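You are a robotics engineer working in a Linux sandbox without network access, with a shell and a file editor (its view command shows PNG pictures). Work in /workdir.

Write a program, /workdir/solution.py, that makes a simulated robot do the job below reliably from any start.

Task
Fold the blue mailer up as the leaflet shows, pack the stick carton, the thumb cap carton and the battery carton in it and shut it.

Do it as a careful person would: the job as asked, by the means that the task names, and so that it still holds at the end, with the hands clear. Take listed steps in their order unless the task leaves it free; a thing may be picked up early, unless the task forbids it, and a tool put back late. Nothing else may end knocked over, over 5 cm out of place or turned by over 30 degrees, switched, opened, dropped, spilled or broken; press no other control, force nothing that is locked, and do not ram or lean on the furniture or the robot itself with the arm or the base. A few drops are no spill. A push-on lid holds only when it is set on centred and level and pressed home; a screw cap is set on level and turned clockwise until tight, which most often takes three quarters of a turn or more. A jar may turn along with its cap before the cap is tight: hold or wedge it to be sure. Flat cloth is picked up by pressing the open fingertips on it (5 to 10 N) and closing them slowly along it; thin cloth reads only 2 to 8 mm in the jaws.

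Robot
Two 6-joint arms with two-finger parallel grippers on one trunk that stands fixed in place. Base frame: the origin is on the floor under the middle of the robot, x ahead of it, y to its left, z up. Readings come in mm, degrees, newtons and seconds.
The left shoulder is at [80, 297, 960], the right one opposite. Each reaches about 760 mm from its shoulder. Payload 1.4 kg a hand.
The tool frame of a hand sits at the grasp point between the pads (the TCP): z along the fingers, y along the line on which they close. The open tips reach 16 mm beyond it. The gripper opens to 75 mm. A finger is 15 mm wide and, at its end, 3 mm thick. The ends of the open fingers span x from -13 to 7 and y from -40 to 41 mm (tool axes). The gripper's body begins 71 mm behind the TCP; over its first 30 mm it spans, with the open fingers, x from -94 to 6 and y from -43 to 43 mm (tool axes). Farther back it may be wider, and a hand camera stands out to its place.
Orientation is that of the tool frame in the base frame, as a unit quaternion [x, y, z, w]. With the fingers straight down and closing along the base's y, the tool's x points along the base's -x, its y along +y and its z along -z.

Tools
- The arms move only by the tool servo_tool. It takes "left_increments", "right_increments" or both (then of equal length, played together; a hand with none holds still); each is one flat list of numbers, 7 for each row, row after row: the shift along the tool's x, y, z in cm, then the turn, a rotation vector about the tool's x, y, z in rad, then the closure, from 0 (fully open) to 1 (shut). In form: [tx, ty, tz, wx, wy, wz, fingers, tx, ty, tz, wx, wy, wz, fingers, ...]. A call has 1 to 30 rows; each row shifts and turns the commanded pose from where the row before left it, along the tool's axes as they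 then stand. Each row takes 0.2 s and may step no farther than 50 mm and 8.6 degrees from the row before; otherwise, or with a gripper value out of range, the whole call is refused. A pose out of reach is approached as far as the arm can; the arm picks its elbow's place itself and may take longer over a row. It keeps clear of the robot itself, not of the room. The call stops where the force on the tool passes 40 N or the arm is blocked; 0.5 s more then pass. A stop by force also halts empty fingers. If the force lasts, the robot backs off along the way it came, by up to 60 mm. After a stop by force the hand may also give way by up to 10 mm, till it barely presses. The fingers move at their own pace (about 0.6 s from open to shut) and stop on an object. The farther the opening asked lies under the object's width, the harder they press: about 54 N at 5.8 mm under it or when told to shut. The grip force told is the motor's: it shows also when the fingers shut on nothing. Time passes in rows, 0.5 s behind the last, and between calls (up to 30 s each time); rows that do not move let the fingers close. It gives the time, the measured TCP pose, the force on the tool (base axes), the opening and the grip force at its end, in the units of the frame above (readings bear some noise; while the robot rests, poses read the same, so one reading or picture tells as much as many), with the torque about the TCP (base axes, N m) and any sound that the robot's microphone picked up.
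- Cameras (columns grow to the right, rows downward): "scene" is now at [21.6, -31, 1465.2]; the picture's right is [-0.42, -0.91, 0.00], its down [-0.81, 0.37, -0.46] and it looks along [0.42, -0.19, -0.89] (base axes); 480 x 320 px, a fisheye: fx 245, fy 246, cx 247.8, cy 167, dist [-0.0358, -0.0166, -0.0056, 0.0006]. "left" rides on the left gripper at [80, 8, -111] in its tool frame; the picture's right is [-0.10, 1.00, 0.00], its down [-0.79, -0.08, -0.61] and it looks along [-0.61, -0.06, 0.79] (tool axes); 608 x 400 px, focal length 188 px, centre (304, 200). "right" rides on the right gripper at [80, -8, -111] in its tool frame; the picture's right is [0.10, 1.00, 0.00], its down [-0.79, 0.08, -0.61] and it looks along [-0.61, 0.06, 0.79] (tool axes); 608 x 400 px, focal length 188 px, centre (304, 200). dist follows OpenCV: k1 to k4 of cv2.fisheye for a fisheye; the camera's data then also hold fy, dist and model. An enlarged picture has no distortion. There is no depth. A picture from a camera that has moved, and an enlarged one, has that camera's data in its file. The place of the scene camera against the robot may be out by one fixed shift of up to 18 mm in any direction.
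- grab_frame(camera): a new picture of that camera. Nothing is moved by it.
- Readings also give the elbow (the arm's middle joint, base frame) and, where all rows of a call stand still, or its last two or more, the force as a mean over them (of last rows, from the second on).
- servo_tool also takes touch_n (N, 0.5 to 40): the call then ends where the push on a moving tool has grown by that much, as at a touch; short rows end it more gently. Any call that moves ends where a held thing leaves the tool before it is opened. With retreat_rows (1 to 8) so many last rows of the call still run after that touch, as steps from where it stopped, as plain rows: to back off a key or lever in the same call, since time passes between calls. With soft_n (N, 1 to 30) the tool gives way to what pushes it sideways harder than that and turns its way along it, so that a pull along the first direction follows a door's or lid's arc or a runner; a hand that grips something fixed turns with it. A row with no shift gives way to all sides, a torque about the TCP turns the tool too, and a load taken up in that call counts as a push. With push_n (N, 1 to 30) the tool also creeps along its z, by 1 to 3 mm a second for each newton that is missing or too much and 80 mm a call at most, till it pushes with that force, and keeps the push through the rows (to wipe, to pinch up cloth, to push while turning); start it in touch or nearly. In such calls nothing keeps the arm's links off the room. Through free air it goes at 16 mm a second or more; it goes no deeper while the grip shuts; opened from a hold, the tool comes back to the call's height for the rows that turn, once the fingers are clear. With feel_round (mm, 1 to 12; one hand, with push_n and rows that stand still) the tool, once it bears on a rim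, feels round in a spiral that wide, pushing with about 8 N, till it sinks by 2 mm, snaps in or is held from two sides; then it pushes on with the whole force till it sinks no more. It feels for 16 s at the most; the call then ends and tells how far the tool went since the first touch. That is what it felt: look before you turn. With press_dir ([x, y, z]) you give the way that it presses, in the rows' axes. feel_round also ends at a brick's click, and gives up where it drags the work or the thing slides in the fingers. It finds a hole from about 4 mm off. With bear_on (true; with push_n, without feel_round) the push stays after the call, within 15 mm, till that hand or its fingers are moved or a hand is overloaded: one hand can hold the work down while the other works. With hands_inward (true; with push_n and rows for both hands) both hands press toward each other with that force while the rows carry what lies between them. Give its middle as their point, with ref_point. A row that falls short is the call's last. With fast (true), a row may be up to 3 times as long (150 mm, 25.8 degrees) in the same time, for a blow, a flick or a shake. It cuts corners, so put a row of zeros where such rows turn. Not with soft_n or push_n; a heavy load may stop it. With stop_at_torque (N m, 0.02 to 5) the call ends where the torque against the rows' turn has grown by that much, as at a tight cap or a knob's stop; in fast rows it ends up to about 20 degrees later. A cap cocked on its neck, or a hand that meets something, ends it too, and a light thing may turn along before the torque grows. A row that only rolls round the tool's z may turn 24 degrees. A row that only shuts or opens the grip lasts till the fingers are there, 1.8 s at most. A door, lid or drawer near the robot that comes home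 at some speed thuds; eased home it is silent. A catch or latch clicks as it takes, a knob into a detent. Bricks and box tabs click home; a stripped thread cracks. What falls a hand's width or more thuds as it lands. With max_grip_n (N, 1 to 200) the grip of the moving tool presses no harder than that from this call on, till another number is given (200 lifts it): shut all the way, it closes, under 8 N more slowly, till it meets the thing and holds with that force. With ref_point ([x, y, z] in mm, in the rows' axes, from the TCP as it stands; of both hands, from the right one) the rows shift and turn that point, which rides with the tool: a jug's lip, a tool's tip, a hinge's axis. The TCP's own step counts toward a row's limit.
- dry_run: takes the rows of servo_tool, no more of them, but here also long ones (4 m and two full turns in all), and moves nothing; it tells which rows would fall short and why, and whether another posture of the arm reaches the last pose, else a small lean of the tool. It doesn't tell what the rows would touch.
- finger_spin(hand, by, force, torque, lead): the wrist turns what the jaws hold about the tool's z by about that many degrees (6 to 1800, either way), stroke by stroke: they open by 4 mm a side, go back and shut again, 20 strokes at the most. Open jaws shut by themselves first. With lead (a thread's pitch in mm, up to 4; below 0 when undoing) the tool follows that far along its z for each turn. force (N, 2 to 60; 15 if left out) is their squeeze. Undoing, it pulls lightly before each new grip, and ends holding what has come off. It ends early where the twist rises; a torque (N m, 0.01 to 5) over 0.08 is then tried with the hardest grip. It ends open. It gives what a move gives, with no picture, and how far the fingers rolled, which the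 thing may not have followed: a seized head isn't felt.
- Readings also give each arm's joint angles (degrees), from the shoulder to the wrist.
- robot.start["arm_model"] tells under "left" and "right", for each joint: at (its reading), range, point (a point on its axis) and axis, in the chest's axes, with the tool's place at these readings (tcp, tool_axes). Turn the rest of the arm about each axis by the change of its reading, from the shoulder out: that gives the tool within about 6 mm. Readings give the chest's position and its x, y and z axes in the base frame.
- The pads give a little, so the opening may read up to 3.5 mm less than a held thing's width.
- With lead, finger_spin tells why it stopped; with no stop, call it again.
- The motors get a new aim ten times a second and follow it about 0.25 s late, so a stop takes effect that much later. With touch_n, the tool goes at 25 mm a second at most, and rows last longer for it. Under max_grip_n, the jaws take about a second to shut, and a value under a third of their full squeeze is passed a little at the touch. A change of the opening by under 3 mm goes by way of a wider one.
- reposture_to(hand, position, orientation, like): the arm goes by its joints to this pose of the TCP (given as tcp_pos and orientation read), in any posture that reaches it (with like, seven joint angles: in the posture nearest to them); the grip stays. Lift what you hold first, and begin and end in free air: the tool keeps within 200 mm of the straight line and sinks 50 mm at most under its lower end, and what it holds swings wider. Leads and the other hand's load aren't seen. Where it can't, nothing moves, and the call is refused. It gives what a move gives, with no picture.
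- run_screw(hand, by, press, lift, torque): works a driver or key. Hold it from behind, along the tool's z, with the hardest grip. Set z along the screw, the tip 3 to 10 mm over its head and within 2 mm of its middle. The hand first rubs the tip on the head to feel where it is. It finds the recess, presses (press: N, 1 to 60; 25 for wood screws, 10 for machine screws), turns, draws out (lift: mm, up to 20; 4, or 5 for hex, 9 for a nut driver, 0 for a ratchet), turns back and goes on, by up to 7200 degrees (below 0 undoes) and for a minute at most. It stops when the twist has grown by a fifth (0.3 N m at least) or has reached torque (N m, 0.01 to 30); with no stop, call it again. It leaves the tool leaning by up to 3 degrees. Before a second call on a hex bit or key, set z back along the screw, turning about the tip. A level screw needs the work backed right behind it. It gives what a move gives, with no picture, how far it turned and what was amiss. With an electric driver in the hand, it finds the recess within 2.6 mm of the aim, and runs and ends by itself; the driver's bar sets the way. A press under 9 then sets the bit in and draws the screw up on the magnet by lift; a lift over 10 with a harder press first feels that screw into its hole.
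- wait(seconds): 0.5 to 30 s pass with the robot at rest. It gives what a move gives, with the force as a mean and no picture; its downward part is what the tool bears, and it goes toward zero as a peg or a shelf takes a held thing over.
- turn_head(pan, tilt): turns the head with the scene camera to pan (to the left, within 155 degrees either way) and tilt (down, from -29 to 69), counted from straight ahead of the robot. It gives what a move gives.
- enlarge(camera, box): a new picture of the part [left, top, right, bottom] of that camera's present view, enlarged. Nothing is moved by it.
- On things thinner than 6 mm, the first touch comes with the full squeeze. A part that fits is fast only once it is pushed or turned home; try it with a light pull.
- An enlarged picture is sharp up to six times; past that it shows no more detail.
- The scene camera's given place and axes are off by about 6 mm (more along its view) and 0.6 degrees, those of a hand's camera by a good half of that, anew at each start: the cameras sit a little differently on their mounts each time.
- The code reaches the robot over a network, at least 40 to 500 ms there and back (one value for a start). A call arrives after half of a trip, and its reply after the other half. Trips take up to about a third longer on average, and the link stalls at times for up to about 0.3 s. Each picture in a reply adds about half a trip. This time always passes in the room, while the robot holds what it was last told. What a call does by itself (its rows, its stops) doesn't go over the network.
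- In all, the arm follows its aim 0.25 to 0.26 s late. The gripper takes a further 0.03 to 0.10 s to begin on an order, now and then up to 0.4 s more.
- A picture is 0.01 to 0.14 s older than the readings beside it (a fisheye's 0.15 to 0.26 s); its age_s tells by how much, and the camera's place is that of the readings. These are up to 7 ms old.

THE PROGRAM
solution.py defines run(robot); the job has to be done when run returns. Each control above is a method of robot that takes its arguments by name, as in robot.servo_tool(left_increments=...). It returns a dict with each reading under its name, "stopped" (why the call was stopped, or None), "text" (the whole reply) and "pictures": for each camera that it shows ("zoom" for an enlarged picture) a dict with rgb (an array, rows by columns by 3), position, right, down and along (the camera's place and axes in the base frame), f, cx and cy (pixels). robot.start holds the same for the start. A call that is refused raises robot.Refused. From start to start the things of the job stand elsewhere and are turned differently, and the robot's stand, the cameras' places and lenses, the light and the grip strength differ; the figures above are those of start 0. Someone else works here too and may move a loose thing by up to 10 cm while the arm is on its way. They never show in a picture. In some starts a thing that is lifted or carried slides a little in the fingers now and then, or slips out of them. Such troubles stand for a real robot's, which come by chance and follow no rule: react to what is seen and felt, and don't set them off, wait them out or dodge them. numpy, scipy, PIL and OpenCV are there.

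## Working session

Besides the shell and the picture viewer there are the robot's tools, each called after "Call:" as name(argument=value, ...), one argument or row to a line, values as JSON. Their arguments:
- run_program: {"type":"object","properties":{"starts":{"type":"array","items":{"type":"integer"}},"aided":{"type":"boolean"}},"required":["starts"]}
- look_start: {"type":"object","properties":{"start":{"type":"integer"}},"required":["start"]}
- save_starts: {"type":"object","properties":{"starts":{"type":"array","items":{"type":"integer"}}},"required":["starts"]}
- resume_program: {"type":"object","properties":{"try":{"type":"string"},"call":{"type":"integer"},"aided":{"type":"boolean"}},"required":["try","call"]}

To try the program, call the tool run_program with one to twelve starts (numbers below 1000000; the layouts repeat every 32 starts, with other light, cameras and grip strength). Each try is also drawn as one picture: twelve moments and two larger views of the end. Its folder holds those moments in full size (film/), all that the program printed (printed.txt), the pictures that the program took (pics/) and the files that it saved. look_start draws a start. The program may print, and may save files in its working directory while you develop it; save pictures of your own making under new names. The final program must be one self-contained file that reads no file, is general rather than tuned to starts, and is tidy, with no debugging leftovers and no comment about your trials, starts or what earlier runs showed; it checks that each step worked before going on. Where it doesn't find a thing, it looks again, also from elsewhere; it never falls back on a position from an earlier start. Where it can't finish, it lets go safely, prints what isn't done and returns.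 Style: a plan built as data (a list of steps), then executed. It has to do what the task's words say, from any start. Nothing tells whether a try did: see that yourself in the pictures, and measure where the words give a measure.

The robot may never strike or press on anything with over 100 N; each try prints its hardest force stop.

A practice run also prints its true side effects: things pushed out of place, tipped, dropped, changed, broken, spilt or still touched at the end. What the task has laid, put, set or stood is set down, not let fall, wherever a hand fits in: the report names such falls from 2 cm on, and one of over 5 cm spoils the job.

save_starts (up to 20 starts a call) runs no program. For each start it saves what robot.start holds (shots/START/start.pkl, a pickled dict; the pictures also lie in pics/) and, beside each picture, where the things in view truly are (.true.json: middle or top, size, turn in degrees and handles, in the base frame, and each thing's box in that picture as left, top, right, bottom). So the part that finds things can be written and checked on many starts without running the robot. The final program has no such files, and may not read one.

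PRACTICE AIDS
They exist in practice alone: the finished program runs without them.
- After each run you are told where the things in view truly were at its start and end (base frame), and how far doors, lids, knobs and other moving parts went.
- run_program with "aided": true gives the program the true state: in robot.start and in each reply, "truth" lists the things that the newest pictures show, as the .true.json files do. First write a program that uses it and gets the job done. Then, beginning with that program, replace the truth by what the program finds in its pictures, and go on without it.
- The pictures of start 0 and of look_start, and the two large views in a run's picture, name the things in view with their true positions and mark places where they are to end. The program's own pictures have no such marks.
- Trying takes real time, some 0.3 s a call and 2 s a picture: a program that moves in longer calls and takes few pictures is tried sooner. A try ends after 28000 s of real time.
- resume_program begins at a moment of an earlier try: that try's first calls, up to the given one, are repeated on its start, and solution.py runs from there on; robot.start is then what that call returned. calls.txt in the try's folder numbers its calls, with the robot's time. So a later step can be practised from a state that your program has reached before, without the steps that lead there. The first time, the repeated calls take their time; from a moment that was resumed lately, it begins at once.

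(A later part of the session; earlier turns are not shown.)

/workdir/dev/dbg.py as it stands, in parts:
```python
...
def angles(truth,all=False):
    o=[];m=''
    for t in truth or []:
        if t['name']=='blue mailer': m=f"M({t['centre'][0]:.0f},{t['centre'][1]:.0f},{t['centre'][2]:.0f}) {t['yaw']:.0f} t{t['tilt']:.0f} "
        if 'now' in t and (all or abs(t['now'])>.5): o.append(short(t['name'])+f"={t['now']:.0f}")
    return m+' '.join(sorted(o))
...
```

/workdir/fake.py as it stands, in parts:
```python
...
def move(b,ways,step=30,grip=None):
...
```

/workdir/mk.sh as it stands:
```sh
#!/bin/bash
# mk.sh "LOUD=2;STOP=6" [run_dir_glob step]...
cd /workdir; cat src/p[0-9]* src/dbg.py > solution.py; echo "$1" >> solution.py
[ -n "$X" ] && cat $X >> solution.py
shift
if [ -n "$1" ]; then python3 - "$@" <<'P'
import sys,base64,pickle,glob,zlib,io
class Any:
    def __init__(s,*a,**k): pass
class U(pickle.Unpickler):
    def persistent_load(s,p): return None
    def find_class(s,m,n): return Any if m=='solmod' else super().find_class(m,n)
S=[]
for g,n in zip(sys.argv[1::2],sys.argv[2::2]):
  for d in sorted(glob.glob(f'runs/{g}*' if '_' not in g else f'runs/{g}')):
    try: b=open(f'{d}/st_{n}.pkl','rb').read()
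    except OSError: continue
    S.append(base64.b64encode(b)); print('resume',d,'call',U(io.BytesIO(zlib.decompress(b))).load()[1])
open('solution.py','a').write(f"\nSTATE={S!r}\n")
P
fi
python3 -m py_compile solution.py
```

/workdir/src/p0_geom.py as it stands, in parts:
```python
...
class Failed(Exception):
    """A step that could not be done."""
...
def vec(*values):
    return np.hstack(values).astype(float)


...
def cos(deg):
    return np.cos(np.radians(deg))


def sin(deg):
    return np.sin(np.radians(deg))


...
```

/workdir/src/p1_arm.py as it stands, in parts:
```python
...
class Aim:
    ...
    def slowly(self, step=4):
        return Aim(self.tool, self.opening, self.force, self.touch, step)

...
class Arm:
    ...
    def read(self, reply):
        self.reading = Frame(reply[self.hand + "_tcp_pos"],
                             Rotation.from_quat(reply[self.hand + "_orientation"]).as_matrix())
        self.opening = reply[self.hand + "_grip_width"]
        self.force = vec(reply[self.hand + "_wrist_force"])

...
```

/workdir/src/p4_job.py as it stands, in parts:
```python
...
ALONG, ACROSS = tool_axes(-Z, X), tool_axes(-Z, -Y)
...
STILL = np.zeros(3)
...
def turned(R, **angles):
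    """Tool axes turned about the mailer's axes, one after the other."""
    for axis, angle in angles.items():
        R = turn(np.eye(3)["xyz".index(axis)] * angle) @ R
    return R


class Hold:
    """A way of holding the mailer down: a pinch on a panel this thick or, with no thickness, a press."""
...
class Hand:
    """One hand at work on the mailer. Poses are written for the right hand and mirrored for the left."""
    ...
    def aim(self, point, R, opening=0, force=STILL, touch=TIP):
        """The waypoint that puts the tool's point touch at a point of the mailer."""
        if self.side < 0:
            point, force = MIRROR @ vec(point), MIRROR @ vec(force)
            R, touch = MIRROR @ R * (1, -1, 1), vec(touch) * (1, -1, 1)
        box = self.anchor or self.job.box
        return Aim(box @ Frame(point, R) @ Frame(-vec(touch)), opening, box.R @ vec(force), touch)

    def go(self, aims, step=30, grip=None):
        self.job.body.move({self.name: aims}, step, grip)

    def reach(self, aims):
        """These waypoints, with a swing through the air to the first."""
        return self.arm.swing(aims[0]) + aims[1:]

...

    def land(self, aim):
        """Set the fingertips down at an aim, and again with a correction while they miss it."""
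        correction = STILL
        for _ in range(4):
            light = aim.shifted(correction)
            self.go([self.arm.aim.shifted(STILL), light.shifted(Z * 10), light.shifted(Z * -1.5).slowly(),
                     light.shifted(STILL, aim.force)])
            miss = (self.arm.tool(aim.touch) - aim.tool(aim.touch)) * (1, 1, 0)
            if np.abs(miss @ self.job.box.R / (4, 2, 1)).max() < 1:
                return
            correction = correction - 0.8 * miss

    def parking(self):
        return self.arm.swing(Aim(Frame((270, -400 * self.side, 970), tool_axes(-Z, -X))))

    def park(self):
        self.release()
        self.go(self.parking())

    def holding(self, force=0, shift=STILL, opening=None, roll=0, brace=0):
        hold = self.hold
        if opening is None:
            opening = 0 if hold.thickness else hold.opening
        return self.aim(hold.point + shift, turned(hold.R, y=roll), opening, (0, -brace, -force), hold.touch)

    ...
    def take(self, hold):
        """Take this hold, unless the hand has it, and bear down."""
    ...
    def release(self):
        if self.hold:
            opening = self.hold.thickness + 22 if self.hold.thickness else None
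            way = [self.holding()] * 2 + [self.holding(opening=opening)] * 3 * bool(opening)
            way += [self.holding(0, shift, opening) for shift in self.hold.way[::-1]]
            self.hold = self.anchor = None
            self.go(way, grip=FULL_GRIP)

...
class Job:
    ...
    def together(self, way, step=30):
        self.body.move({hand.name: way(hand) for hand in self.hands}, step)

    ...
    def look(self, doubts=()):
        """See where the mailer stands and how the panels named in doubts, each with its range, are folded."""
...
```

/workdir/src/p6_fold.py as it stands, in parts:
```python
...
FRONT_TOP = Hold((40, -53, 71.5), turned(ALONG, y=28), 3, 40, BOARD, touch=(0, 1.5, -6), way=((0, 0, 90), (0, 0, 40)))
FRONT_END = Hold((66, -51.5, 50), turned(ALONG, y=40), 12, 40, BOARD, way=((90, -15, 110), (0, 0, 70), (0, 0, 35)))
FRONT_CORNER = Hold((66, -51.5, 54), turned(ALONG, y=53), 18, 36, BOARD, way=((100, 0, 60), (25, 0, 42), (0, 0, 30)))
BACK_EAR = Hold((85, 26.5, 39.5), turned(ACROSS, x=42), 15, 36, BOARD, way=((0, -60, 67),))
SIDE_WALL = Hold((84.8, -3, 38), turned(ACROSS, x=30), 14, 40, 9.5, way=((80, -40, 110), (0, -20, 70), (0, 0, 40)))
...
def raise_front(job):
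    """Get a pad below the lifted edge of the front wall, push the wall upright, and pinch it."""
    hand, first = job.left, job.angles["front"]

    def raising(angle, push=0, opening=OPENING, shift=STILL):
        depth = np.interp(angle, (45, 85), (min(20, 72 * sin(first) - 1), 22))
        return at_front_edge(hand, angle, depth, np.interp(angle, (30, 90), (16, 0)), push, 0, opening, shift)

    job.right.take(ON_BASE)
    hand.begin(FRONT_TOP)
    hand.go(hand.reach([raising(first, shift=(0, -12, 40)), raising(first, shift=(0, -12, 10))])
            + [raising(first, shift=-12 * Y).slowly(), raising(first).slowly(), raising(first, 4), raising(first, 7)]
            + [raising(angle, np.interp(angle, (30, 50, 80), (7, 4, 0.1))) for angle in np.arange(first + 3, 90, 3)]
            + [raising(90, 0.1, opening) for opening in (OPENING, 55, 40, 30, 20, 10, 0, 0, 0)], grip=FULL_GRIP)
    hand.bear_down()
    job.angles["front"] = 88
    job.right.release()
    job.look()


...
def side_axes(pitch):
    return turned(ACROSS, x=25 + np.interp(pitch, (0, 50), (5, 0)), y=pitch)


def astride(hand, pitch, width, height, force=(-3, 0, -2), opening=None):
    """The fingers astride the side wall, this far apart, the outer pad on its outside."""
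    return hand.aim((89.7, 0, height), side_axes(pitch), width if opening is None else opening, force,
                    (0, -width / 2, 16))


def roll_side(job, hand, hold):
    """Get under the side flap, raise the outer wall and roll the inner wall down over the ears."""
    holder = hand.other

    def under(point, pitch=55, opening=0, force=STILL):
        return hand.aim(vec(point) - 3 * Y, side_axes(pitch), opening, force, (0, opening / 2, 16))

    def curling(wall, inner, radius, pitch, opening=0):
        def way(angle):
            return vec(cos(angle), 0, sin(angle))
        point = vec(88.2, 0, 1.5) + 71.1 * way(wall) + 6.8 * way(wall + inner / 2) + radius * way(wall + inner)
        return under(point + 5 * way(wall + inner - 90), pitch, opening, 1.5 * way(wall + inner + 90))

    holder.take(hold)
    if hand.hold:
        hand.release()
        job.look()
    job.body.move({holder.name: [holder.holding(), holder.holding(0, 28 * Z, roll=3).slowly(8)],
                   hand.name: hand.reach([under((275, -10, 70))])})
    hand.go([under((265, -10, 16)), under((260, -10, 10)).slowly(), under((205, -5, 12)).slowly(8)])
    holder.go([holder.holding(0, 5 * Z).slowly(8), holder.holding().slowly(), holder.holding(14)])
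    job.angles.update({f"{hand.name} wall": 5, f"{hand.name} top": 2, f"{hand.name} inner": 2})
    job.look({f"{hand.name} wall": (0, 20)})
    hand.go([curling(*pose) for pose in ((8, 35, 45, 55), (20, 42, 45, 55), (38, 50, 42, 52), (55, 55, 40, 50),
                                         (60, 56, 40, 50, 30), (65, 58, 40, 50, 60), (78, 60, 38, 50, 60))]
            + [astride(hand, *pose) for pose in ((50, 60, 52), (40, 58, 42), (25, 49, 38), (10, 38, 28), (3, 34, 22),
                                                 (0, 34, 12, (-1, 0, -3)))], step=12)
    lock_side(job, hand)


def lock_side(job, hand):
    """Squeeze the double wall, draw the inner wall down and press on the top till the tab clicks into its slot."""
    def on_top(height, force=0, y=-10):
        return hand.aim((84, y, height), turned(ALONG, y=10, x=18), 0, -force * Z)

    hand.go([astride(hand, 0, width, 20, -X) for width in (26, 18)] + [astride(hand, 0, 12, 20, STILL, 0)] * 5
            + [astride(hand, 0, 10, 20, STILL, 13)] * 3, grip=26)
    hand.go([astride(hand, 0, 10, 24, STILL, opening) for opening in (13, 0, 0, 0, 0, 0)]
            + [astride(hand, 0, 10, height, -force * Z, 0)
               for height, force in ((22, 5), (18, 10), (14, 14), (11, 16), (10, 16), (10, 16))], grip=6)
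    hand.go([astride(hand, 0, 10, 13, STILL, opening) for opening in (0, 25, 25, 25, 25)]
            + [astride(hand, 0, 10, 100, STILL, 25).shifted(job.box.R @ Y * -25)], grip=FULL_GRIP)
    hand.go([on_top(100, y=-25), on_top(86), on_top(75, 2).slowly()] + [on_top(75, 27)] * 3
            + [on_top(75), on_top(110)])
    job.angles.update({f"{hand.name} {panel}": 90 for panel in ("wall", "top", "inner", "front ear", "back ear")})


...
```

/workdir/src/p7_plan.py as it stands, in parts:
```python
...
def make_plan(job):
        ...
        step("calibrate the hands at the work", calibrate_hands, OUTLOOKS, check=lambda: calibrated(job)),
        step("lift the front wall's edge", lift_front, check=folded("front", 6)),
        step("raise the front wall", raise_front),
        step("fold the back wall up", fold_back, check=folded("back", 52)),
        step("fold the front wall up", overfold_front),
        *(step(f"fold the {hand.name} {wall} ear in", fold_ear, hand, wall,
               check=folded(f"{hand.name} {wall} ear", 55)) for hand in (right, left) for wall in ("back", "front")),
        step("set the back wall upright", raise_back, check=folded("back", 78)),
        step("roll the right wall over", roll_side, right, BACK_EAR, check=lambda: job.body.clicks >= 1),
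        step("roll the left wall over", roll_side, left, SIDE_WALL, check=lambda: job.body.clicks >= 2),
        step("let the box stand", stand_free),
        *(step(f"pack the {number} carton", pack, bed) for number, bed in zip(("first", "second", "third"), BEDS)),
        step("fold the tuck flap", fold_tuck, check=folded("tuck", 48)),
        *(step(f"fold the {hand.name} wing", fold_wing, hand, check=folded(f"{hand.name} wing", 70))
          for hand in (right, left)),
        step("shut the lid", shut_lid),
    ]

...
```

View /workdir/m.png

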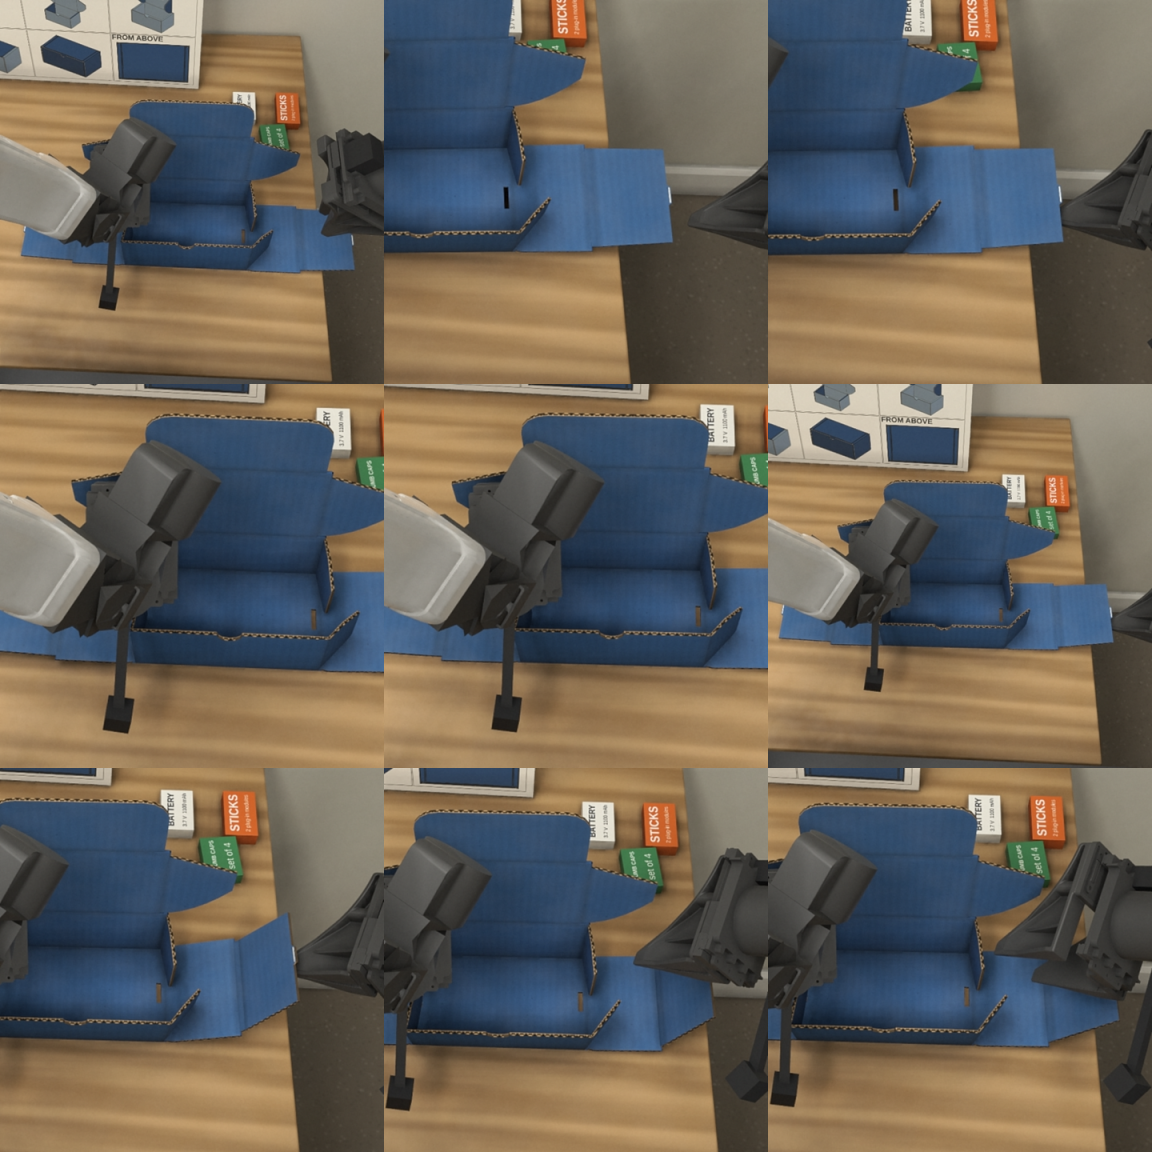

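```bash
cd /workdir; cat fake.py; python3 fake.py 21 -v 13:16 2>&1 | tail -40
```

```text
"""offline kinematic run: python3 fake.py layouts... [-a arms check] [-s from:to]"""
import sys,pickle,numpy as np,os,glob,re,subprocess,copy,time
from scipy.spatial.transform import Rotation
src=''.join(open(f).read() for f in sorted(glob.glob('/workdir/src/p[0-9]*'))); G={'__name__':'sol'}; exec(compile(src,'sol','exec'),G); globals().update({k:v for k,v in G.items() if not k.startswith('__')})
LAY={}
for l in open('/workdir/lay.txt'):
    v=[int(x) for x in re.findall(r'-?\d+',l)]; LAY[v[0]]=dict(front=v[1],right=v[3],M=v[5:8])
class Fake:
    def __init__(s,n): s.start=pickle.load(open(f'/workdir/shots/{n}/start.pkl','rb'))
    def reply(s):
        r=dict(s.start); r['text']=''; r['stopped']=None
        for h,a in s.job.body.arms.items():
            t=chain(h,a.joints)[0]; r[h+'_tcp_pos']=t.p; r[h+'_orientation']=Rotation.from_matrix(t.R).as_quat(); r[h+'_grip_width']=a.aim.opening; r[h+'_wrist_force']=[0,0,0]
        return r
    def __getattr__(s,k): return lambda **kw: s.reply()
LOW={}
orows=Arm.rows_to
def rows_to(a,aim):
    r=orows(a,aim); LOW['rows']=LOW.get('rows',0)+len(r)
    for k,v in((a.hand[0]+'m',solve_joints(a.hand,a.command)[1]),(a.hand[0]+'c',chest_clearance(a.command))):
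        if v<LOW.get(k,99): LOW[k]=v; LOW[k+'@']=f"{J.box.inverse()(aim.tool.p).round()} q{solve_joints(a.hand,a.command)[0].round()}"
    return r
Arm.rows_to=rows_to
def balls(a):
    t,P,A=chain(a.hand,a.joints); w=a.aim.opening/2
    L=[((0,s*w,z),r) for s in(1,-1) for z,r in((12,5),(-10,10))]+[((x,s*(w+12),z),r) for s in(1,-1) for x,z,r in((-5,-35,14),(-35,-35,14),(-8,-58,16),(-45,-58,16),(-80,-60,14))]
    L+=[((x,y,-88),20) for x in(-12,-45,-76) for y in(-25,25)]+[((-44,0,z),34) for z in(-120,-150,-180)]+[((88,0,-124),24),((45,0,-135),10)]
    C=[t(p) for p,r in L]+[P[4],P[3],(P[3]+P[4])/2]+[P[2]+(P[3]-P[2])*k for k in(0,.2,.4,.6,.8)]; R=[r for p,r in L]+[45,45,40]+[45]*5
    C+=[P[4]+A[4]*HANDS[a.hand]*k for k in(35,70)]; R+=[34,34]
    return np.array(C),np.array(R)
omove=Body.move
def move(b,ways,step=30,grip=None):
    if '-a' in sys.argv:
        paths={h:b.arms[h].path(w,step) for h,w in ways.items()}
        for i in range(max(map(len,paths.values()))):
            S=[]
            for h,a in b.arms.items():
                c=copy.copy(a)
                if h in paths: c.aim=paths[h][min(i,len(paths[h])-1)]; c.joints=solve_joints(h,c.aim.tool)[0]
                S.append(balls(c))
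            D=np.linalg.norm(S[0][0][:,None]-S[1][0],axis=2)-S[0][1][:,None]-S[1][1]
            if D.min()<LOW.get('arms',99): LOW['arms']=D.min(); LOW['arms@']=str([int(v) for v in np.unravel_index(D.argmin(),D.shape)])+sys._getframe(2).f_code.co_name
    return omove(b,ways,step,grip)
Body.move=move
Hand.pinches=lambda *a:True
Job.look=lambda *a,**k:0; Job.look_at_blank=lambda j:None; Job.look_for=lambda j,c:None
Body.picture=Body.close_up=lambda *a:None; Carton.fit=lambda c,v,n:c.frame
G['sight_blank']=lambda *a:None; G['check_held']=lambda *a:None; G['survey']=lambda j:j.together(Hand.parking)
def wrapf(name):
    o=G[name]
    def f(job,c,*a):
        p=c.frame.p.copy(); r=o(job,c,*a)
        if r and name=='draw_near': t=job.right.arm.aim.tool(TIP); d=unit((t-p)*(1,1,0)); c.frame=Frame(vec((t-10*d)[:2],740),c.frame.R)
        if r: J.log.append(f"{name[0]}:{c.colour[0]}{tuple(c.frame.p[:2].astype(int).tolist())}")
        return r
    G[name]=f
wrapf('carry_aside'); wrapf('draw_near')
def fit(c,v,n): return c.frame if np.linalg.norm(n-c.frame.p)<1 else level_frame(*n,-90)
Carton.fit=fit
args=[a for a in sys.argv[1:] if a.isdigit()]; sel=[a for a in sys.argv if ':' in a]; lo,hi=map(int,sel[0].split(':')) if sel else(0,99)
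for n in map(int,args) if args else range(32):
    F=Fake(n); J=F.job=Job(F); L=LAY[n]; T={t['name']:t for f in glob.glob(f'/workdir/shots/{n}/pics/*.true.json') for t in __import__('json').load(open(f))['things']}
    J.box=level_frame(*L['M'][:2],740,L['M'][2]-90); t=J.table; t.front,t.right=L['front'],L['right']
    t.top=np.uint8((t.points[...,0]>t.front)&(t.points[...,0]<t.front+470)&(t.points[...,1]>t.right))
    for c in J.cartons: c.frame=level_frame(*T[c.name]['centre'][:2],740,T[c.name]['yaw'])
    J.log=[]
    for i,s in enumerate(make_plan(J)):
        if i>hi: break
        LOW.clear()
        try: s.action()
        except Failed as e: print(n,'FAILED',s.name,e)
        if i in(2,16): J.log.append('|')
        bad=[f"{k}={LOW[k]:.0f} {LOW[k+'@']}" for k,lim in(('lm',4),('rm',4),('lc',2),('rc',2),('arms',20)) if LOW.get(k,99)<lim]
        if i>=lo and (bad or '-v' in sys.argv): print(n,i,s.name,LOW.get('rows'),*bad)
    print(n,*J.log)
21 13 set the back wall upright 49
21 14 roll the right wall over 158
21 15 roll the left wall over 198
21 16 let the box stand 59
21 c:w(494, -174) c:g(560, -174) c:o(614, -102) | |
```

```bash
cd /workdir; for r in 048 057 063 065 066 069; do echo == $r; ls runs/${r}_* | head -20 | tr '\n' ' '; cat runs/${r}_*/printed.txt runs/${r}_*/log.txt 2>/dev/null | grep -E "OW|WT|IW" | cut -c1-200 | head -14; done
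```

```text
== 048
calls.txt film film.png pics printed.txt solution.py st_ear.pkl st_held.pkl st_prelock.pkl st_rolled.pkl st_under.pkl under tip[206.4  -6.9  11.2] aim[205.  -5.  12.] F[ 2.1  1.6 -3.2] w0 M(402,58,773) -82 t7 FW=84 LFE=-7 RFE=81 ROW=1
lowered tcp[-79.8 -53.   53.8] d[-1.5 -1.5 -4.5] rot[-0.1  0.6  0.2] F[-2.  -1.  14.3] w2.3 M(402,60,742) -81 t0 FW=90 LFE=-7 RFE=81 RIW=5 ROW=10 RWT=5
## under call 83 M(402,60,742) -81 t0 FW=90 LFE=-7 RFE=81 RIW=5 ROW=10 RWT=5
55 tip[119.7  -3.3 103.8] aim[120.9   0.  105.8] F[ 0.9 -0.9 -0.9] w0 M(403,60,742) -81 t0 FW=90 LFE=-6 RFE=88 RIW=5 ROW=71 RWT=6
90 tcp[ 81.6 -10.6  82.2] d[-0.2 -4.6 -2.4] rot[-1.2  0.  -0.1] F[ 4.2 -0.4  3.9] w59.7 M(403,60,741) -81 t0 FW=90 LFE=-6 RFE=90 RIW=11 ROW=90 RWT=53
120 tcp[ 72.  -10.1  62.6] d[-1.8 -4.1  0.8] rot[-0.7  0.4  0.2] F[ 3.1 -3.5  3.6] w51.7 M(403,60,741) -81 t0 FW=90 LFE=-6 RFE=90 RIW=12 ROW=90 RWT=99
150 tcp[71.7 -7.4 44.5] d[-1.8 -1.4  4.8] rot[-0.2  0.4  0.3] F[ 4.8 -3.   4. ] w34.2 M(403,60,741) -81 t0 FW=90 LFE=-6 RFE=90 RIW=51 ROW=90 RWT=100
## prelock call 91 M(403,60,741) -81 t0 FW=90 LFE=-6 RFE=90 RIW=51 ROW=90 RWT=100
lock tcp[81.  -5.7 44.8] d[-3.7  0.3  6. ] rot[ 0.1  1.8 -0.2] F[ 2.5 -2.4  3.4] w19.0 M(403,60,741) -81 t0 FW=90 LFE=-6 RFE=90 RIW=85 ROW=90 RWT=82
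open tcp[81.3 -5.3 45.1] d[-3.4  0.7  6.3] rot[ 0.2  1.7 -0.1] F[-0.5  0.5 -0.1] w29.6 M(403,60,742) -81 t0 FW=90 LFE=-6 RFE=89 RIW=77 ROW=89 RWT=84
away tcp[ 434.1 -202.7  231.3] d[ 0.4 -0.3  1.3] rot[0.1 0.2 0.2] F[1.  2.6 0.5] w0.0 M(403,60,742) -81 t0 FW=91 LFE=-6 RFE=87 RIW=42 ROW=50 RWT=56
== 057
calls.txt film film.png pics printed.txt solution.py st_be.pkl st_fe.pkl st_prelock.pkl st_rolled.pkl st_under.pkl lifted tcp[-39.3 -48.1 101.2] d[-1.   3.4  0.5] rot[1.  0.1 0.1] F[ 0.1  0.2 -1. ] w2.7 M(395,64,761) -92 t18 BW=64 FW=71 LOW=2 RBE=84 RFE=101
lowered tcp[-39.2 -50.6  65.8] d[-1.7  0.9 -0.3] rot[0.4 0.2 0.2] F[-2.1  0.3 18.4] w2.7 M(396,68,741) -91 t0 BW=65 FW=89 RBE=84 RFE=101 RIW=5 ROW=8 RWT=5
## under call 108 M(396,68,741) -91 t0 BW=65 FW=89 RBE=84 RFE=101 RIW=5 ROW=8 RWT=5
55 tip[121.1  -4.8 103.5] aim[120.9  -3.  105.8] F[ 1.3  0.5 -2.2] w0 M(396,68,741) -91 t0 BW=65 FW=90 RBE=84 RFE=101 RIW=5 RLW=1 ROW=71 RWT=6
120 tcp[73.6 -8.1 63.5] d[-0.  -1.4  2. ] rot[-0.6  0.1  0.1] F[ 4.3 -2.2  2.1] w47.9 M(396,68,741) -91 t0 BW=65 FW=90 RBE=91 RFE=102 RIW=24 RLW=1 ROW=91 RWT=90
150 tcp[72.4 -5.8 42.8] d[0. 0. 0.] rot[0. 0. 0.] F[ 4.1 -0.3  3.5] w34.6 M(396,68,741) -91 t0 BW=65 FW=90 RBE=90 RFE=96 RIW=63 RLW=1 ROW=90 RWT=89
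## prelock call 113 M(396,68,741) -91 t0 BW=65 FW=90 RBE=90 RFE=96 RIW=63 RLW=1 ROW=90 RWT=89
lock tcp[77.9 -4.7 41.9] d[0. 0. 0.] rot[0. 0. 0.] F[-1.   0.9  2. ] w28.5 M(396,68,742) -91 t0 BW=65 FW=89 RBE=90 RFE=94 RIW=70 RLW=1 ROW=90 RWT=88
away tcp[ 469.9 -117.9  228. ] d[-0.3 -0.  -2. ] rot[ 0.1  0.1 -0. ] F[1.  2.  1.2] w0.0 M(397,66,742) -91 t1 BW=66 FW=89 LOW=1 RBE=84 RFE=89 RIW=38 ROW=50
## rolled call 118 M(397,66,742) -91 t1 BW=66 FW=89 LOW=1 RBE=84 RFE=89 RIW=38 ROW=50
== 063
calls.txt film film.png pics printed.txt solution.py st_rolled.pkl st_up.pkl lock tcp[87.2 -9.6 18.7] d[ 2.5 -2.8 -8.8] rot[-0.7  0.   0.2] F[-1.7  2.4  8.7] w9.1 M(396,70,741) -91 t0 BW=66 FW=90 RBE=90 RFE=90 RIW=105 RLW=1 ROW=90 RWT=75
open tcp[87.8 -8.9 22.3] d[ 3.1 -2.1 -5.2] rot[-0.6 -0.1 -0.2] F[ 0.2 -0.1 -0.3] w24.7 M(396,70,741) -91 t0 BW=66 FW=90 RBE=89 RFE=90 RIW=103 RLW=1 ROW=90 RWT=76
up tcp[ 86.2  -6.6 113. ] d[ 1.5  0.1 -1.5] rot[-0.6 -0.1 -0.1] F[-0.1 -0.3 -1.4] w24.7 M(396,70,741) -91 t0 FW=90 RBE=89 RFE=90 RIW=103 RLW=1 ROW=90 RWT=76
## up call 120 M(396,70,741) -91 t0 FW=90 RBE=89 RFE=90 RIW=103 RLW=1 ROW=90 RWT=76
touch tcp[84.9 -0.9 91. ] d[ 0.5 -0.9  0. ] rot[-0.5 -0.2 -0.1] F[-1.4  2.5  6. ] w0.0 M(396,70,741) -91 t0 BW=66 FW=90 RBE=89 RFE=90 RIW=98 RLW=1 ROW=90 RWT=81
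10 N tcp[84.6 -1.5 89.1] d[ 0.2 -1.5 -1.9] rot[-0.7 -0.2  0. ] F[-1.6  2.6 13.1] w0.0 M(396,70,741) -91 t0 BW=66 FW=90 RBE=89 RFE=90 RIW=94 RLW=1 ROW=90 RWT=85
20 N tcp[85.  -1.8 86.9] d[ 0.6 -1.8 -4. ] rot[-0.7 -0.4  0.1] F[-2.   0.8 19.8] w0.0 M(396,70,741) -91 t0 BW=66 FW=90 RBE=89 RFE=90 RIW=93 RLW=1 ROW=90 RWT=86
30 N tcp[87.4 -3.6 81.1] d[ 3.  -3.6 -9.8] rot[-1.1 -1.3  0.2] F[-0.9  0.6 28.5] w0.0 M(396,70,741) -91 t0 BW=66 FW=90 RBE=89 RFE=89 RIW=92 RLW=1 ROW=90 RWT=87
free tcp[ 84.5  -1.  122.7] d[ 0.2 -1.  -3.3] rot[-0.5 -0.5  0.3] F[ 1.8 -1.3 -1.1] w0.0 M(396,70,741) -91 t0 FW=90 RBE=89 RFE=89 RIW=92 RLW=1 ROW=90 RWT=87
## rolled call 127 M(396,70,741) -91 t0 BW=66 FW=90 RBE=89 RFE=89 RIW=92 RLW=1 ROW=90 RWT=87
== 065
calls.txt film film.png pics printed.txt solution.py st_earheld.pkl st_handed.pkl st_left.pkl st_over.pkl st_right.pkl open tcp[-35.  -38.2  70.3] d[-1.9 -0.2 -0.7] rot[ 0.4  0.3 -0.3] F[-0.7 -3.6 -0.5] w30.0 M(392,64,743) -92 t1 BW=68 FW=89 RFE=-3 RLW=1 ROW=1
free tcp[-35.2 -53.7  68.4] d[-2.1 -2.7 -2.6] rot[-0.5  0.7 -0.1] F[-0.3  2.4 -0.3] w30.0 M(406,65,742) -97 t0 BW=68 FW=64 LOW=-1 RFE=-9 RLW=1 RWT=1
pinch tcp[-73.9 -42.7  63.8] d[2.4 8.8 1.6] rot[ 3.9 -0.8 -2.2] F[-1.1  1.6 11.2] w2.7 M(403,66,741) -95 t0 FW=86 RFE=-9 RLW=1 RWT=1
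## over call 100 M(404,67,742) -94 t0 BW=68 FW=86 RFE=-9 RLW=1 RWT=1
to 150 tip[59.8 47.4 32.8] aim[58.2 37.1 28.9] F[ 1.4 -1.   2.2] w0 M(406,68,741) -93 t0 BW=56 FW=86 RBE=139 RFE=-9 RLW=1 RWT=1
free tip[156.9  27.6 100.4] aim[156.3  28.1 102.5] F[-0.7 -0.3 -2.5] w0 M(406,68,741) -93 t0 FW=86 RBE=80 RFE=-9 RLW=1 RWT=1
to 145 tip[ 54.2 -38.7  23. ] aim[ 60.8 -25.   21.5] F[1.1 0.1 0.9] w0 M(407,69,741) -92 t0 BW=65 FW=86 RBE=80 RFE=165 RWT=1
free tip[159.3 -17.1  92.7] aim[159.  -18.5  91.5] F[-2.  -0.4 -2.3] w0 M(407,69,741) -92 t0 BW=65 FW=86 RBE=80 RFE=96 RWT=1
lifted tcp[-77.  -48.5  90.7] d[-0.1  3.   1. ] rot[ 1.3 -0.3 -0.4] F[ 0.1  0.7 -0.2] w2.7 M(407,74,757) -94 t14 BW=66 FW=75 LOW=2 RFE=96 RWT=1
55 tip[122.   -4.4 103.7] aim[120.9  -3.  105.8] F[ 0.7 -0.3 -2.8] w0 M(408,76,741) -94 t0 FW=89 LOW=1 RBE=80 RFE=96 RIW=6 RLW=1 ROW=65 RWT=7
curled tip[241.1 -27.8 169.9] aim[240. -28. 170.] F[ 0.4 -1.7 -2.4] w0 M(408,76,741) -94 t0 BW=66 FW=89 LOW=1 RFE=96 RIW=1
## right call 120 M(408,76,741) -94 t0 BW=66 FW=89 LOW=1 RFE=96 RIW=1
grasp tcp[ 73.7 -52.5  63.7] d[-2.6 -1.   1.4] rot[-0.4  0.9 -0.1] F[-0.6 -1.7 14.1] w2.7 M(401,29,741) -90 t0 BW=67 FW=90 RBE=80 RFE=79 RIW=1 ROW=18 RWT=1
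## handed call 127 M(401,30,741) -90 t0 BW=67 FW=90 RBE=80 RFE=79 RIW=1 RLW=1 ROW=18 RWT=1
== 066
calls.txt film film.png pics printed.txt solution.py st_earheld.pkl st_handed.pkl st_left.pkl st_over.pkl st_prelock1.pkl st_right.pkl st_rolled.pkl open tcp[-35.3 -37.   69.7] d[-2.2  1.  -1.3] rot[ 0.3  0.3 -0.1] F[-1.  -3.5 -0.3] w29.6 M(392,64,743) -92 t1 BW=68 FW=90 ROW=1 RWT=1
to 125 tcp[-36.6  -6.9  59.5] d[-3.5  0.4 -2.8] rot[ 0.1  0.9 -0.2] F[-0.5 -6.   1.9] w29.6 M(393,64,742) -92 t0 BW=68 FW=125 RWT=1
to 155 tcp[-36.8   2.   44.4] d[-3.7 -8.9  2.7] rot[-2.   0.7  0.2] F[-1.  -8.7 17.6] w30.4 M(393,64,741) -92 t0 BW=68 FW=143 LFE=-10 RFE=-10 RWT=1
free tcp[-32.7 -51.2  69.8] d[ 0.4 -0.2 -1.1] rot[ 0.  -0.1 -0.1] F[-0.2  2.6 -0.1] w29.6 M(393,65,742) -92 t0 BW=68 FW=89 LFE=-14 RFE=-14 RLW=1 RWT=1
pinch tcp[-77.2 -50.5  61. ] d[-0.9  1.  -1.3] rot[ 0.7  0.1 -0.3] F[ 0.1  0.1 12.6] w2.7 M(393,65,741) -92 t0 BW=68 FW=89 LFE=-12 RFE=-14 RWT=1
## over call 100 M(393,65,742) -92 t0 BW=68 FW=90 LFE=-12 RFE=-14 RLW=1 RWT=1
to 153 tip[61.2 48.5 32.2] aim[58.2 37.1 28.9] F[ 1.3 -1.3  0.5] w0 M(395,22,742) -89 t0 BW=57 FW=90 LFE=-12 LOW=1 RBE=144 RFE=-14 RLW=1 RWT=1
free tip[157.2  28.4 102.4] aim[156.3  28.1 102.5] F[ 0.4  0.6 -1.3] w0 M(395,22,742) -89 t0 FW=90 LFE=-12 LOW=1 RBE=84 RFE=-14 RLW=1 RWT=1
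to 145 tip[ 53.  -38.7  22.8] aim[ 60.8 -25.   21.5] F[ 1.7 -0.4  0.5] w0 M(395,22,742) -89 t0 BW=63 FW=90 LFE=-11 LOW=1 RBE=84 RFE=164 RWT=1
free tip[159.4 -18.   91.2] aim[159.  -18.5  91.5] F[-0.8 -0.3 -2.2] w0 M(395,22,742) -90 t0 FW=90 LFE=-11 LOW=1 RBE=84 RFE=96 RLW=1 RWT=1
## right call 117 M(395,22,742) -90 t0 FW=90 LFE=-11 LOW=1 RBE=84 RFE=96 RLW=1 RWT=1
grasp tcp[ 74.2 -53.3  62.1] d[-2.1 -1.8 -0.2] rot[-0.7  0.2  0.1] F[ 0.8 -0.7 15.9] w2.7 M(395,22,742) -90 t0 BW=64 FW=90 LFE=-11 LOW=1 RBE=84 RFE=50 RWT=1
## handed call 120 M(395,22,742) -90 t0 BW=64 FW=90 LFE=-11 RBE=84 RFE=50 RLW=1 RWT=1
to 153 tip[-60.6  48.2  33.7] aim[-58.2  38.1  29.4] F[-1.7  1.3  0.4] w0 M(396,22,741) -90 t0 BW=59 FW=91 LBE=147 LFE=-11 RBE=84 RFE=51 ROW=1
== 069
calls.txt film film.png pics printed.txt solution.py st_box.pkl st_prelock2.pkl st_rolled2.pkl st_side.pkl st_wings.pkl grasp tcp[ 86.7 -13.8  48.5] d[ 1.9 -2.8 -3.4] rot[-0.5 -0.5 -1.2] F[-0.8  0.3 16.1] w8.7 M(401,31,741) -91 t0 BW=91 LBE=94 LFE=98 RFE=90 RIW=99 RLW=-1 ROW=90 RWT=81
## side call 161 M(401,31,741) -91 t0 BW=91 FW=84 LBE=86 LFE=98 Lid=-2 RFE=90 RIW=99 RLW=-1 ROW=90 RWT=81
lifted tcp[ 89.6 -15.2  75.1] d[ 4.  -4.2 -4.7] rot[-1.1 -1.2  0. ] F[-1.1  0.1 -1.5] w8.7 M(392,31,767) -90 t2 BW=91 FW=84 Lid=-1 RFE=89 RIW=100 RLW=-1 ROW=90 RWT=81
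lowered tcp[ 89.5 -15.6  48.3] d[ 4.7 -4.6 -3.6] rot[-0.9 -1.2 -0.3] F[ 1.  -2.5 16. ] w8.7 M(395,27,742) -91 t0 BW=91 FW=84 LIW=6 LOW=9 LWT=6 Lid=-1 RFE=90 RIW=99 RLW=-1 ROW=90 RWT=82
120 tcp[-73.   -8.7  64. ] d[ 0.5 -1.3  2.8] rot[-0.1 -0.5 -0.1] F[-4.9 -2.   2.8] w49.0 M(396,27,741) -91 t0 FW=84 LBE=90 LFE=97 LIW=19 LLW=-2 LOW=90 LWT=93 RFE=90 RIW=99 ROW=90 RWT=82
150 tcp[-72.1  -9.   25.6] d[ 0.6 -1.  -0.3] rot[-0.3  0.3 -0.2] F[-2.8 -1.5  2.6] w34.2 M(396,27,741) -91 t0 FW=84 LBE=90 LFE=93 LIW=66 LOW=90 LWT=93 RFE=90 RIW=99 RLW=-1 ROW=90 RWT=82
## prelock2 call 169 M(396,27,741) -91 t0 FW=84 LBE=90 LFE=93 LIW=66 LOW=90 LWT=93 RFE=90 RIW=99 RLW=-1 ROW=90 RWT=82
hard tcp[-84.8  -7.8  31.5] d[-0.1  0.2 -2.3] rot[-0.1  0.1  0.3] F[ 1.8  1.3 -1.2] w12.9 M(396,27,741) -91 t0 FW=84 LBE=90 LFE=90 LIW=109 LOW=90 LWT=70 RFE=90 RIW=99 RLW=-1 ROW=90 RWT=82
slid tcp[-85.1 -13.   20. ] d[-0.4 -5.  -3.9] rot[-1.3 -0.1 -0.5] F[ 0.4  1.2 18.2] w9.1 M(396,27,741) -91 t0 FW=84 LBE=90 LFE=89 LIW=91 LOW=90 LWT=90 RFE=90 RIW=99 RLW=-1 ROW=90 RWT=82
up tcp[-83.8 -34.2 113.3] d[ 0.9 -1.2 -0.5] rot[-0.1 -0.1 -0.1] F[ 1.  -0.1 -1.2] w25.5 M(396,27,741) -91 t0 FW=84 LFE=89 LIW=90 LLW=-1 LOW=90 LWT=90 RFE=90 RIW=99 RLW=-1 ROW=90 RWT=82
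press tip[-84.9 -19.5  66. ] aim[-84. -10.  75.] F[-0.2 -3.2 28.6] w0 M(396,27,741) -91 t0 LBE=90 LFE=90 LIW=90 LLW=-1 LOW=90 LWT=90 RFE=90 RIW=99 RLW=-1 ROW=90 RWT=82
pressed tcp[-85.9 -15.3 124. ] d[ 0.8 -0.5 -1. ] rot[ 0.1 -0.3 -0.1] F[-0.5 -1.9 -2. ] w0.0 M(396,27,741) -91 t0 FW=84 LFE=90 LIW=90 LLW=-1 LOW=90 LWT=90 RFE=90 RIW=99 RLW=-1 ROW=90 RWT=82
## rolled2 call 175 M(396,27,741) -91 t0 FW=84 LFE=90 LIW=90 LLW=-1 LOW=90 LWT=90 RFE=90 RIW=99 RLW=-1 ROW=90 RWT=82
## box call 177 M(396,27,741) -91 t0 LBE=90 LFE=90 LIW=90 LLW=-1 LOW=90 LWT=90 RFE=90 RIW=99 RLW=-1 ROW=90 RWT=80
```

```bash
cd /workdir; python3 - <<'E'
import re
p='src/p4_job.py'; s=open(p).read()
s=s.replace('''    def holding(self, force=0, shift=STILL, opening=None, roll=0, brace=0):
        hold = self.hold
        if opening is None:
            opening = 0 if hold.thickness else hold.opening
        return self.aim(hold.point + shift, turned(hold.R, y=roll), opening, (0, -brace, -force), hold.touch)''','''    def holding(self, force=0, shift=STILL, opening=None, brace=0, **angles):
        hold = self.hold
        if opening is None:
            opening = 0 if hold.thickness else hold.opening
        return self.aim(hold.point + shift, turned(hold.R, **angles), opening, (0, -brace, -force), hold.touch)''')
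a=s.index('    def land(self, aim):'); b=s.index('    def parking(self):'); s=s[:a]+s[b:]
open(p,'w').write(s)
p='src/p6_fold.py'; s=open(p).read()
s=s.replace('FRONT_END = Hold((66, -51.5, 50)','FRONT_END = Hold((54, -51.5, 51)')
a=s.index('def roll_side('); b=s.index('def lock_side(')
s=s[:a]+'''def roll_side(job, hand, hold, droop):
    """Get under the side flap, raise the outer wall and roll the inner wall down over the ears.

    The other hand lifts the mailer by a hold from which the base hangs down by the angle droop."""
    holder, wall = hand.other, f"{hand.name} wall"

    def under(point, pitch=55, opening=0, force=STILL):
        return hand.aim(vec(point) - 3 * Y, side_axes(pitch), opening, force, (0, opening / 2, 16))

    def raising(angle, opening=0):
        radius = np.interp(angle, (20, 70, 97), (117, 110, 103))
        return under(vec(88.2 + radius * cos(angle), 0, 1.5 + radius * sin(angle)), np.interp(angle, (35, 70), (55, 50)),
                     opening, 1.5 * vec(-sin(angle), 0, cos(angle)))

    holder.take(hold)
    if hand.hold:
        hand.release()
        job.look()
    job.body.move({holder.name: [holder.holding(), holder.holding(0, (0, 0.6 * droop, 26 + 0.3 * droop), x=-droop, y=7)
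                                 .slowly(8)], hand.name: hand.reach([under((275, 0, 70))])})
    hand.go([under((265, 0, 16)), under((260, 0, 11)).slowly(), under((203, 0, 12)).slowly(8)])
    holder.go([holder.holding(0, 5 * Z).slowly(8), holder.holding().slowly(), holder.holding(hold.force)])
    job.angles.update({wall: 9, f"{hand.name} top": 5, f"{hand.name} inner": 5})
    job.look({wall: (-6, 25)})
    if job.angles[wall] < 5:
        raise Failed("the fingers have not got under the side flap")
    hand.go([raising(angle) for angle in range(12, 73, 6)] + [raising(78, 30), raising(84, 60), raising(97, 60)]
            + [astride(hand, *pose) for pose in ((50, 60, 52), (40, 58, 42), (25, 49, 38), (10, 38, 28), (3, 34, 22),
                                                 (0, 34, 12, (-1, 0, -3)))], step=12)
    lock_side(job, hand)


'''+s[b:]
open(p,'w').write(s)
p='src/p7_plan.py'; s=open(p).read()
s=s.replace('roll_side, right, BACK_EAR,','roll_side, right, BACK_EAR, 20,').replace('roll_side, left, SIDE_WALL,','roll_side, left, SIDE_WALL, 0,')
open(p,'w').write(s)
E
python3 fake.py 21 11 4 -a -v 9:16; ./mk.sh "LOUD=2;TRIES=1;STOP=17" 092 11
```

```text
21 9 fold the right back ear in 68
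21 10 fold the right front ear in 69
21 11 fold the left back ear in 106
21 12 fold the left front ear in 68
21 13 set the back wall upright 49
21 14 roll the right wall over 169 arms=14 [34, 34]lock_side
21 15 roll the left wall over 202 arms=10 [34, 34]lock_side
21 16 let the box stand 59 arms=5 [34, 34]release
21 c:w(494, -174) c:g(560, -174) c:o(614, -102) | |
11 9 fold the right back ear in 68
11 10 fold the right front ear in 69
11 11 fold the left back ear in 106
11 12 fold the left front ear in 68
11 13 set the back wall upright 49
11 14 roll the right wall over 169 arms=14 [34, 34]lock_side
11 15 roll the left wall over 202 arms=10 [34, 34]lock_side
11 16 let the box stand 59 arms=5 [34, 34]release
11 c:o(502, -300) c:w(496, -228) | |
4 9 fold the right back ear in 68
4 10 fold the right front ear in 69
4 11 fold the left back ear in 106
4 12 fold the left front ear in 68
4 13 set the back wall upright 49
4 14 roll the right wall over 169 arms=14 [34, 34]lock_side
4 15 roll the left wall over 202 arms=10 [34, 34]lock_side
4 16 let the box stand 59 arms=6 [34, 34]release
4 c:o(514, -168) d:g(567, -77) c:g(580, -168) d:w(610, 11) c:w(646, -168) | |
resume runs/092_start21 call 148
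```

```bash
cd /workdir; python3 - <<'E'
p='src/p6_fold.py'; s=open(p).read()
s=s.replace('turned(ALONG, y=10, x=18), 0, -force * Z)','turned(ALONG, y=20, x=18), 0, -force * Z, (3, 0, 16))')
s=s.replace('''    job.right.release()
    job.together(Hand.parking)
    job.look({"lid": (-30, 40)})''','''    job.left.park()
    job.right.park()
    job.look({"lid": (-30, 40)})''')
open(p,'w').write(s)
E
python3 fake.py 21 -a -v 14:16; ./mk.sh "LOUD=2;TRIES=1" 092 14
```

```text
21 14 roll the right wall over 169 arms=20 [34, 34]roll_side
21 15 roll the left wall over 202 arms=16 [34, 34]roll_side
21 16 let the box stand 45
21 c:w(494, -174) c:g(560, -174) c:o(614, -102) | |
resume runs/092_start21 call 169
```

Call:
resume_program(
  try="092_start21",
  call=169,
  aided=true,
)

```text
start 21: the program ran to its end; ended at 472 s after 7 calls; force stops 0; side effects: spares box left back ear is still touched; spares box left dust is still touched; picture: runs/094_start21/film.png
truly, at the start (base frame, mm): blue mailer middle [283.0, 149.0, 741.0], turned -88.0 degrees; stick carton middle [270.0, -143.0, 748.0], turned 121.0 degrees; blue mailer inside top [287.0, 150.0, 743.0], turned -88.0 degrees; thumb cap carton middle [556.0, -120.0, 748.0], turned 6.0 degrees; battery carton middle [453.0, -123.0, 748.0], turned 61.0 degrees; blue mailer back wall middle [370.0, 153.0, 741.0], turned to -0.0 degrees (shut 90.0, open 0.0); blue mailer front wall middle [196.0, 146.0, 741.0], turned to -0.0 degrees (shut 90.0, open 0.0); blue mailer left outer wall middle [277.0, 273.0, 741.0], turned to -0.0 degrees (shut 90.0, open 0.0); blue mailer left back ear middle [364.0, 261.0, 741.0], turned to 0.0 degrees (shut 90.0, open 0.0); blue mailer right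 outer wall middle [288.0, 25.0, 741.0], turned to -0.0 degrees (shut 90.0, open 0.0); blue mailer right back ear middle [373.0, 45.0, 741.0], turned to 0.0 degrees (shut 90.0, open 0.0); blue mailer left front ear middle [193.0, 253.0, 741.0], turned to -0.0 degrees (shut 90.0, open 0.0); blue mailer right front ear middle [202.0, 38.0, 741.0], turned to -0.0 degrees (shut 90.0, open 0.0); blue mailer left wall top middle [276.0, 312.0, 741.0], turned to -0.0 degrees (shut 90.0, open 0.0); blue mailer lid middle [455.0, 157.0, 741.0], turned to -0.0 degrees (shut 90.0, open 0.0); blue mailer right wall top middle [290.0, -13.0, 741.0], turned to -0.0 degrees (shut 90.0, open 0.0)
truly, at the end (base frame, mm): blue mailer middle [404.0, 3.0, 742.0], turned -78.0 degrees; stick carton middle [616.0, -144.0, 748.0], turned 0.0 degrees; blue mailer inside top [407.0, 4.0, 743.0], turned -78.0 degrees; thumb cap carton middle [556.0, -120.0, 748.0], turned 6.0 degrees; battery carton middle [618.0, -74.0, 748.0], turned 0.0 degrees; blue mailer left back ear middle [414.0, 97.0, 775.0], turned to 77.7 degrees (shut 90.0, open 0.0); blue mailer left front ear middle [360.0, 78.0, 775.0], turned to 97.2 degrees (shut 90.0, open 0.0); blue mailer left outer wall middle [378.0, 125.0, 742.0], turned to 0.5 degrees (shut 90.0, open 0.0); blue mailer left lid wing middle [435.0, 115.0, 862.0], turned to -2.1 degrees (shut 90.0, open 0.0); blue mailer left wall top middle [370.0, 163.0, 742.0], turned to 0.0 degrees (shut 90.0, open 0.0); blue mailer back wall middle [454.0, 14.0, 777.0], turned to 90.4 degrees (shut 90.0, open 0.0); blue mailer front wall middle [354.0, -7.0, 777.0], turned to 91.9 degrees (shut 90.0, open 0.0); blue mailer left inner wall middle [362.0, 200.0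, 742.0], turned to -0.0 degrees (shut 90.0, open 0.0); blue mailer lid middle [455.0, 14.0, 862.0], turned to -2.2 degrees (shut 90.0, open 0.0); blue mailer right back ear middle [450.0, -78.0, 775.0], turned to 80.0 degrees (shut 90.0, open 0.0); blue mailer tuck flap middle [457.0, 15.0, 944.0], turned to 0.4 degrees (shut 90.0, open 0.0)
truly, parts that move: blue mailer back wall turns from 90 (shut) to 0 (open) degrees: -0 at the start, -0 to 90.7 on the way, 90.4 at the end; blue mailer front wall turns from 90 (shut) to 0 (open) degrees: -0 at the start, -0 to 91.9 on the way, 91.9 at the end; blue mailer left outer wall turns from 90 (shut) to 0 (open) degrees: -0 at the start, -0 to 0.6 on the way, 0.5 at the end; blue mailer left back ear turns from 90 (shut) to 0 (open) degrees: 0 at the start, 0 to 90.5 on the way, 77.7 at the end; blue mailer right outer wall turns from 90 (shut) to 0 (open) degrees: -0 at the start, -0 to 0.5 on the way, 0.4 at the end; blue mailer right back ear turns from 90 (shut) to 0 (open) degrees: 0 at the start, 0 to 80 on the way, 80 at the end; blue mailer left front ear turns from 90 (shut) to 0 (open) degrees: -0 at the start, -0 to 97.3 on the way, 97.2 at the end; blue mailer right front ear turns from 90 (shut) to 0 (open) degrees: -0 at the start, -0 to 49.1 on the way, 49.1 at the end
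14 roll the right wall over the fingers have not got under the side flap
```

```bash
cd /workdir; cat runs/094*/log.txt; ls runs/094*/pics runs/094*/film
```

```text
      170 l bear_down  [-0. -1. -5.] F [-2.  4.  9.] w2.1 M(390,12,0) BW=91 FW=92 LBE=90 LFE=97 RFE=49
      172 r roll_side  [-0. -3.  0.] F [ 1.  1. -3.] w0.0 M(401,0,12) t4 BW=72 LBE=76
      173 l roll_side  [ 2. -5. -5.] F [ 2. -4. 17.] w2.1 M(404,3,12) BW=90
    look 174 e(0,2,1) ROW=-8/0 mis0
  ! failed 174 the fingers have not got under the side flap ['roll_side:1448'] M(404,3,12) 
      175 r back_off  [1. 5. 2.] F [-1.  1. -2.] w14.0 M(404,3,12) 
      176 r park  [-3.  1.  3.] F [-0. -2. -2.] w0.0 M(404,3,12) RBE=80
14 roll the right wall over c176 44s the fingers have not got under the side flap M(404,3,12) 
runs/094_start21/film:
00_454s.png
01_454s.png
02_454s.png
03_454s.png
04_454s.png
05_454s.png
06_472s.png
07_472s.png
08_472s.png
09_472s.png
10_472s.png
11_472s.png

runs/094_start21/pics:
211_zoom.json
211_zoom.png
216_zoom.json
216_zoom.png
```

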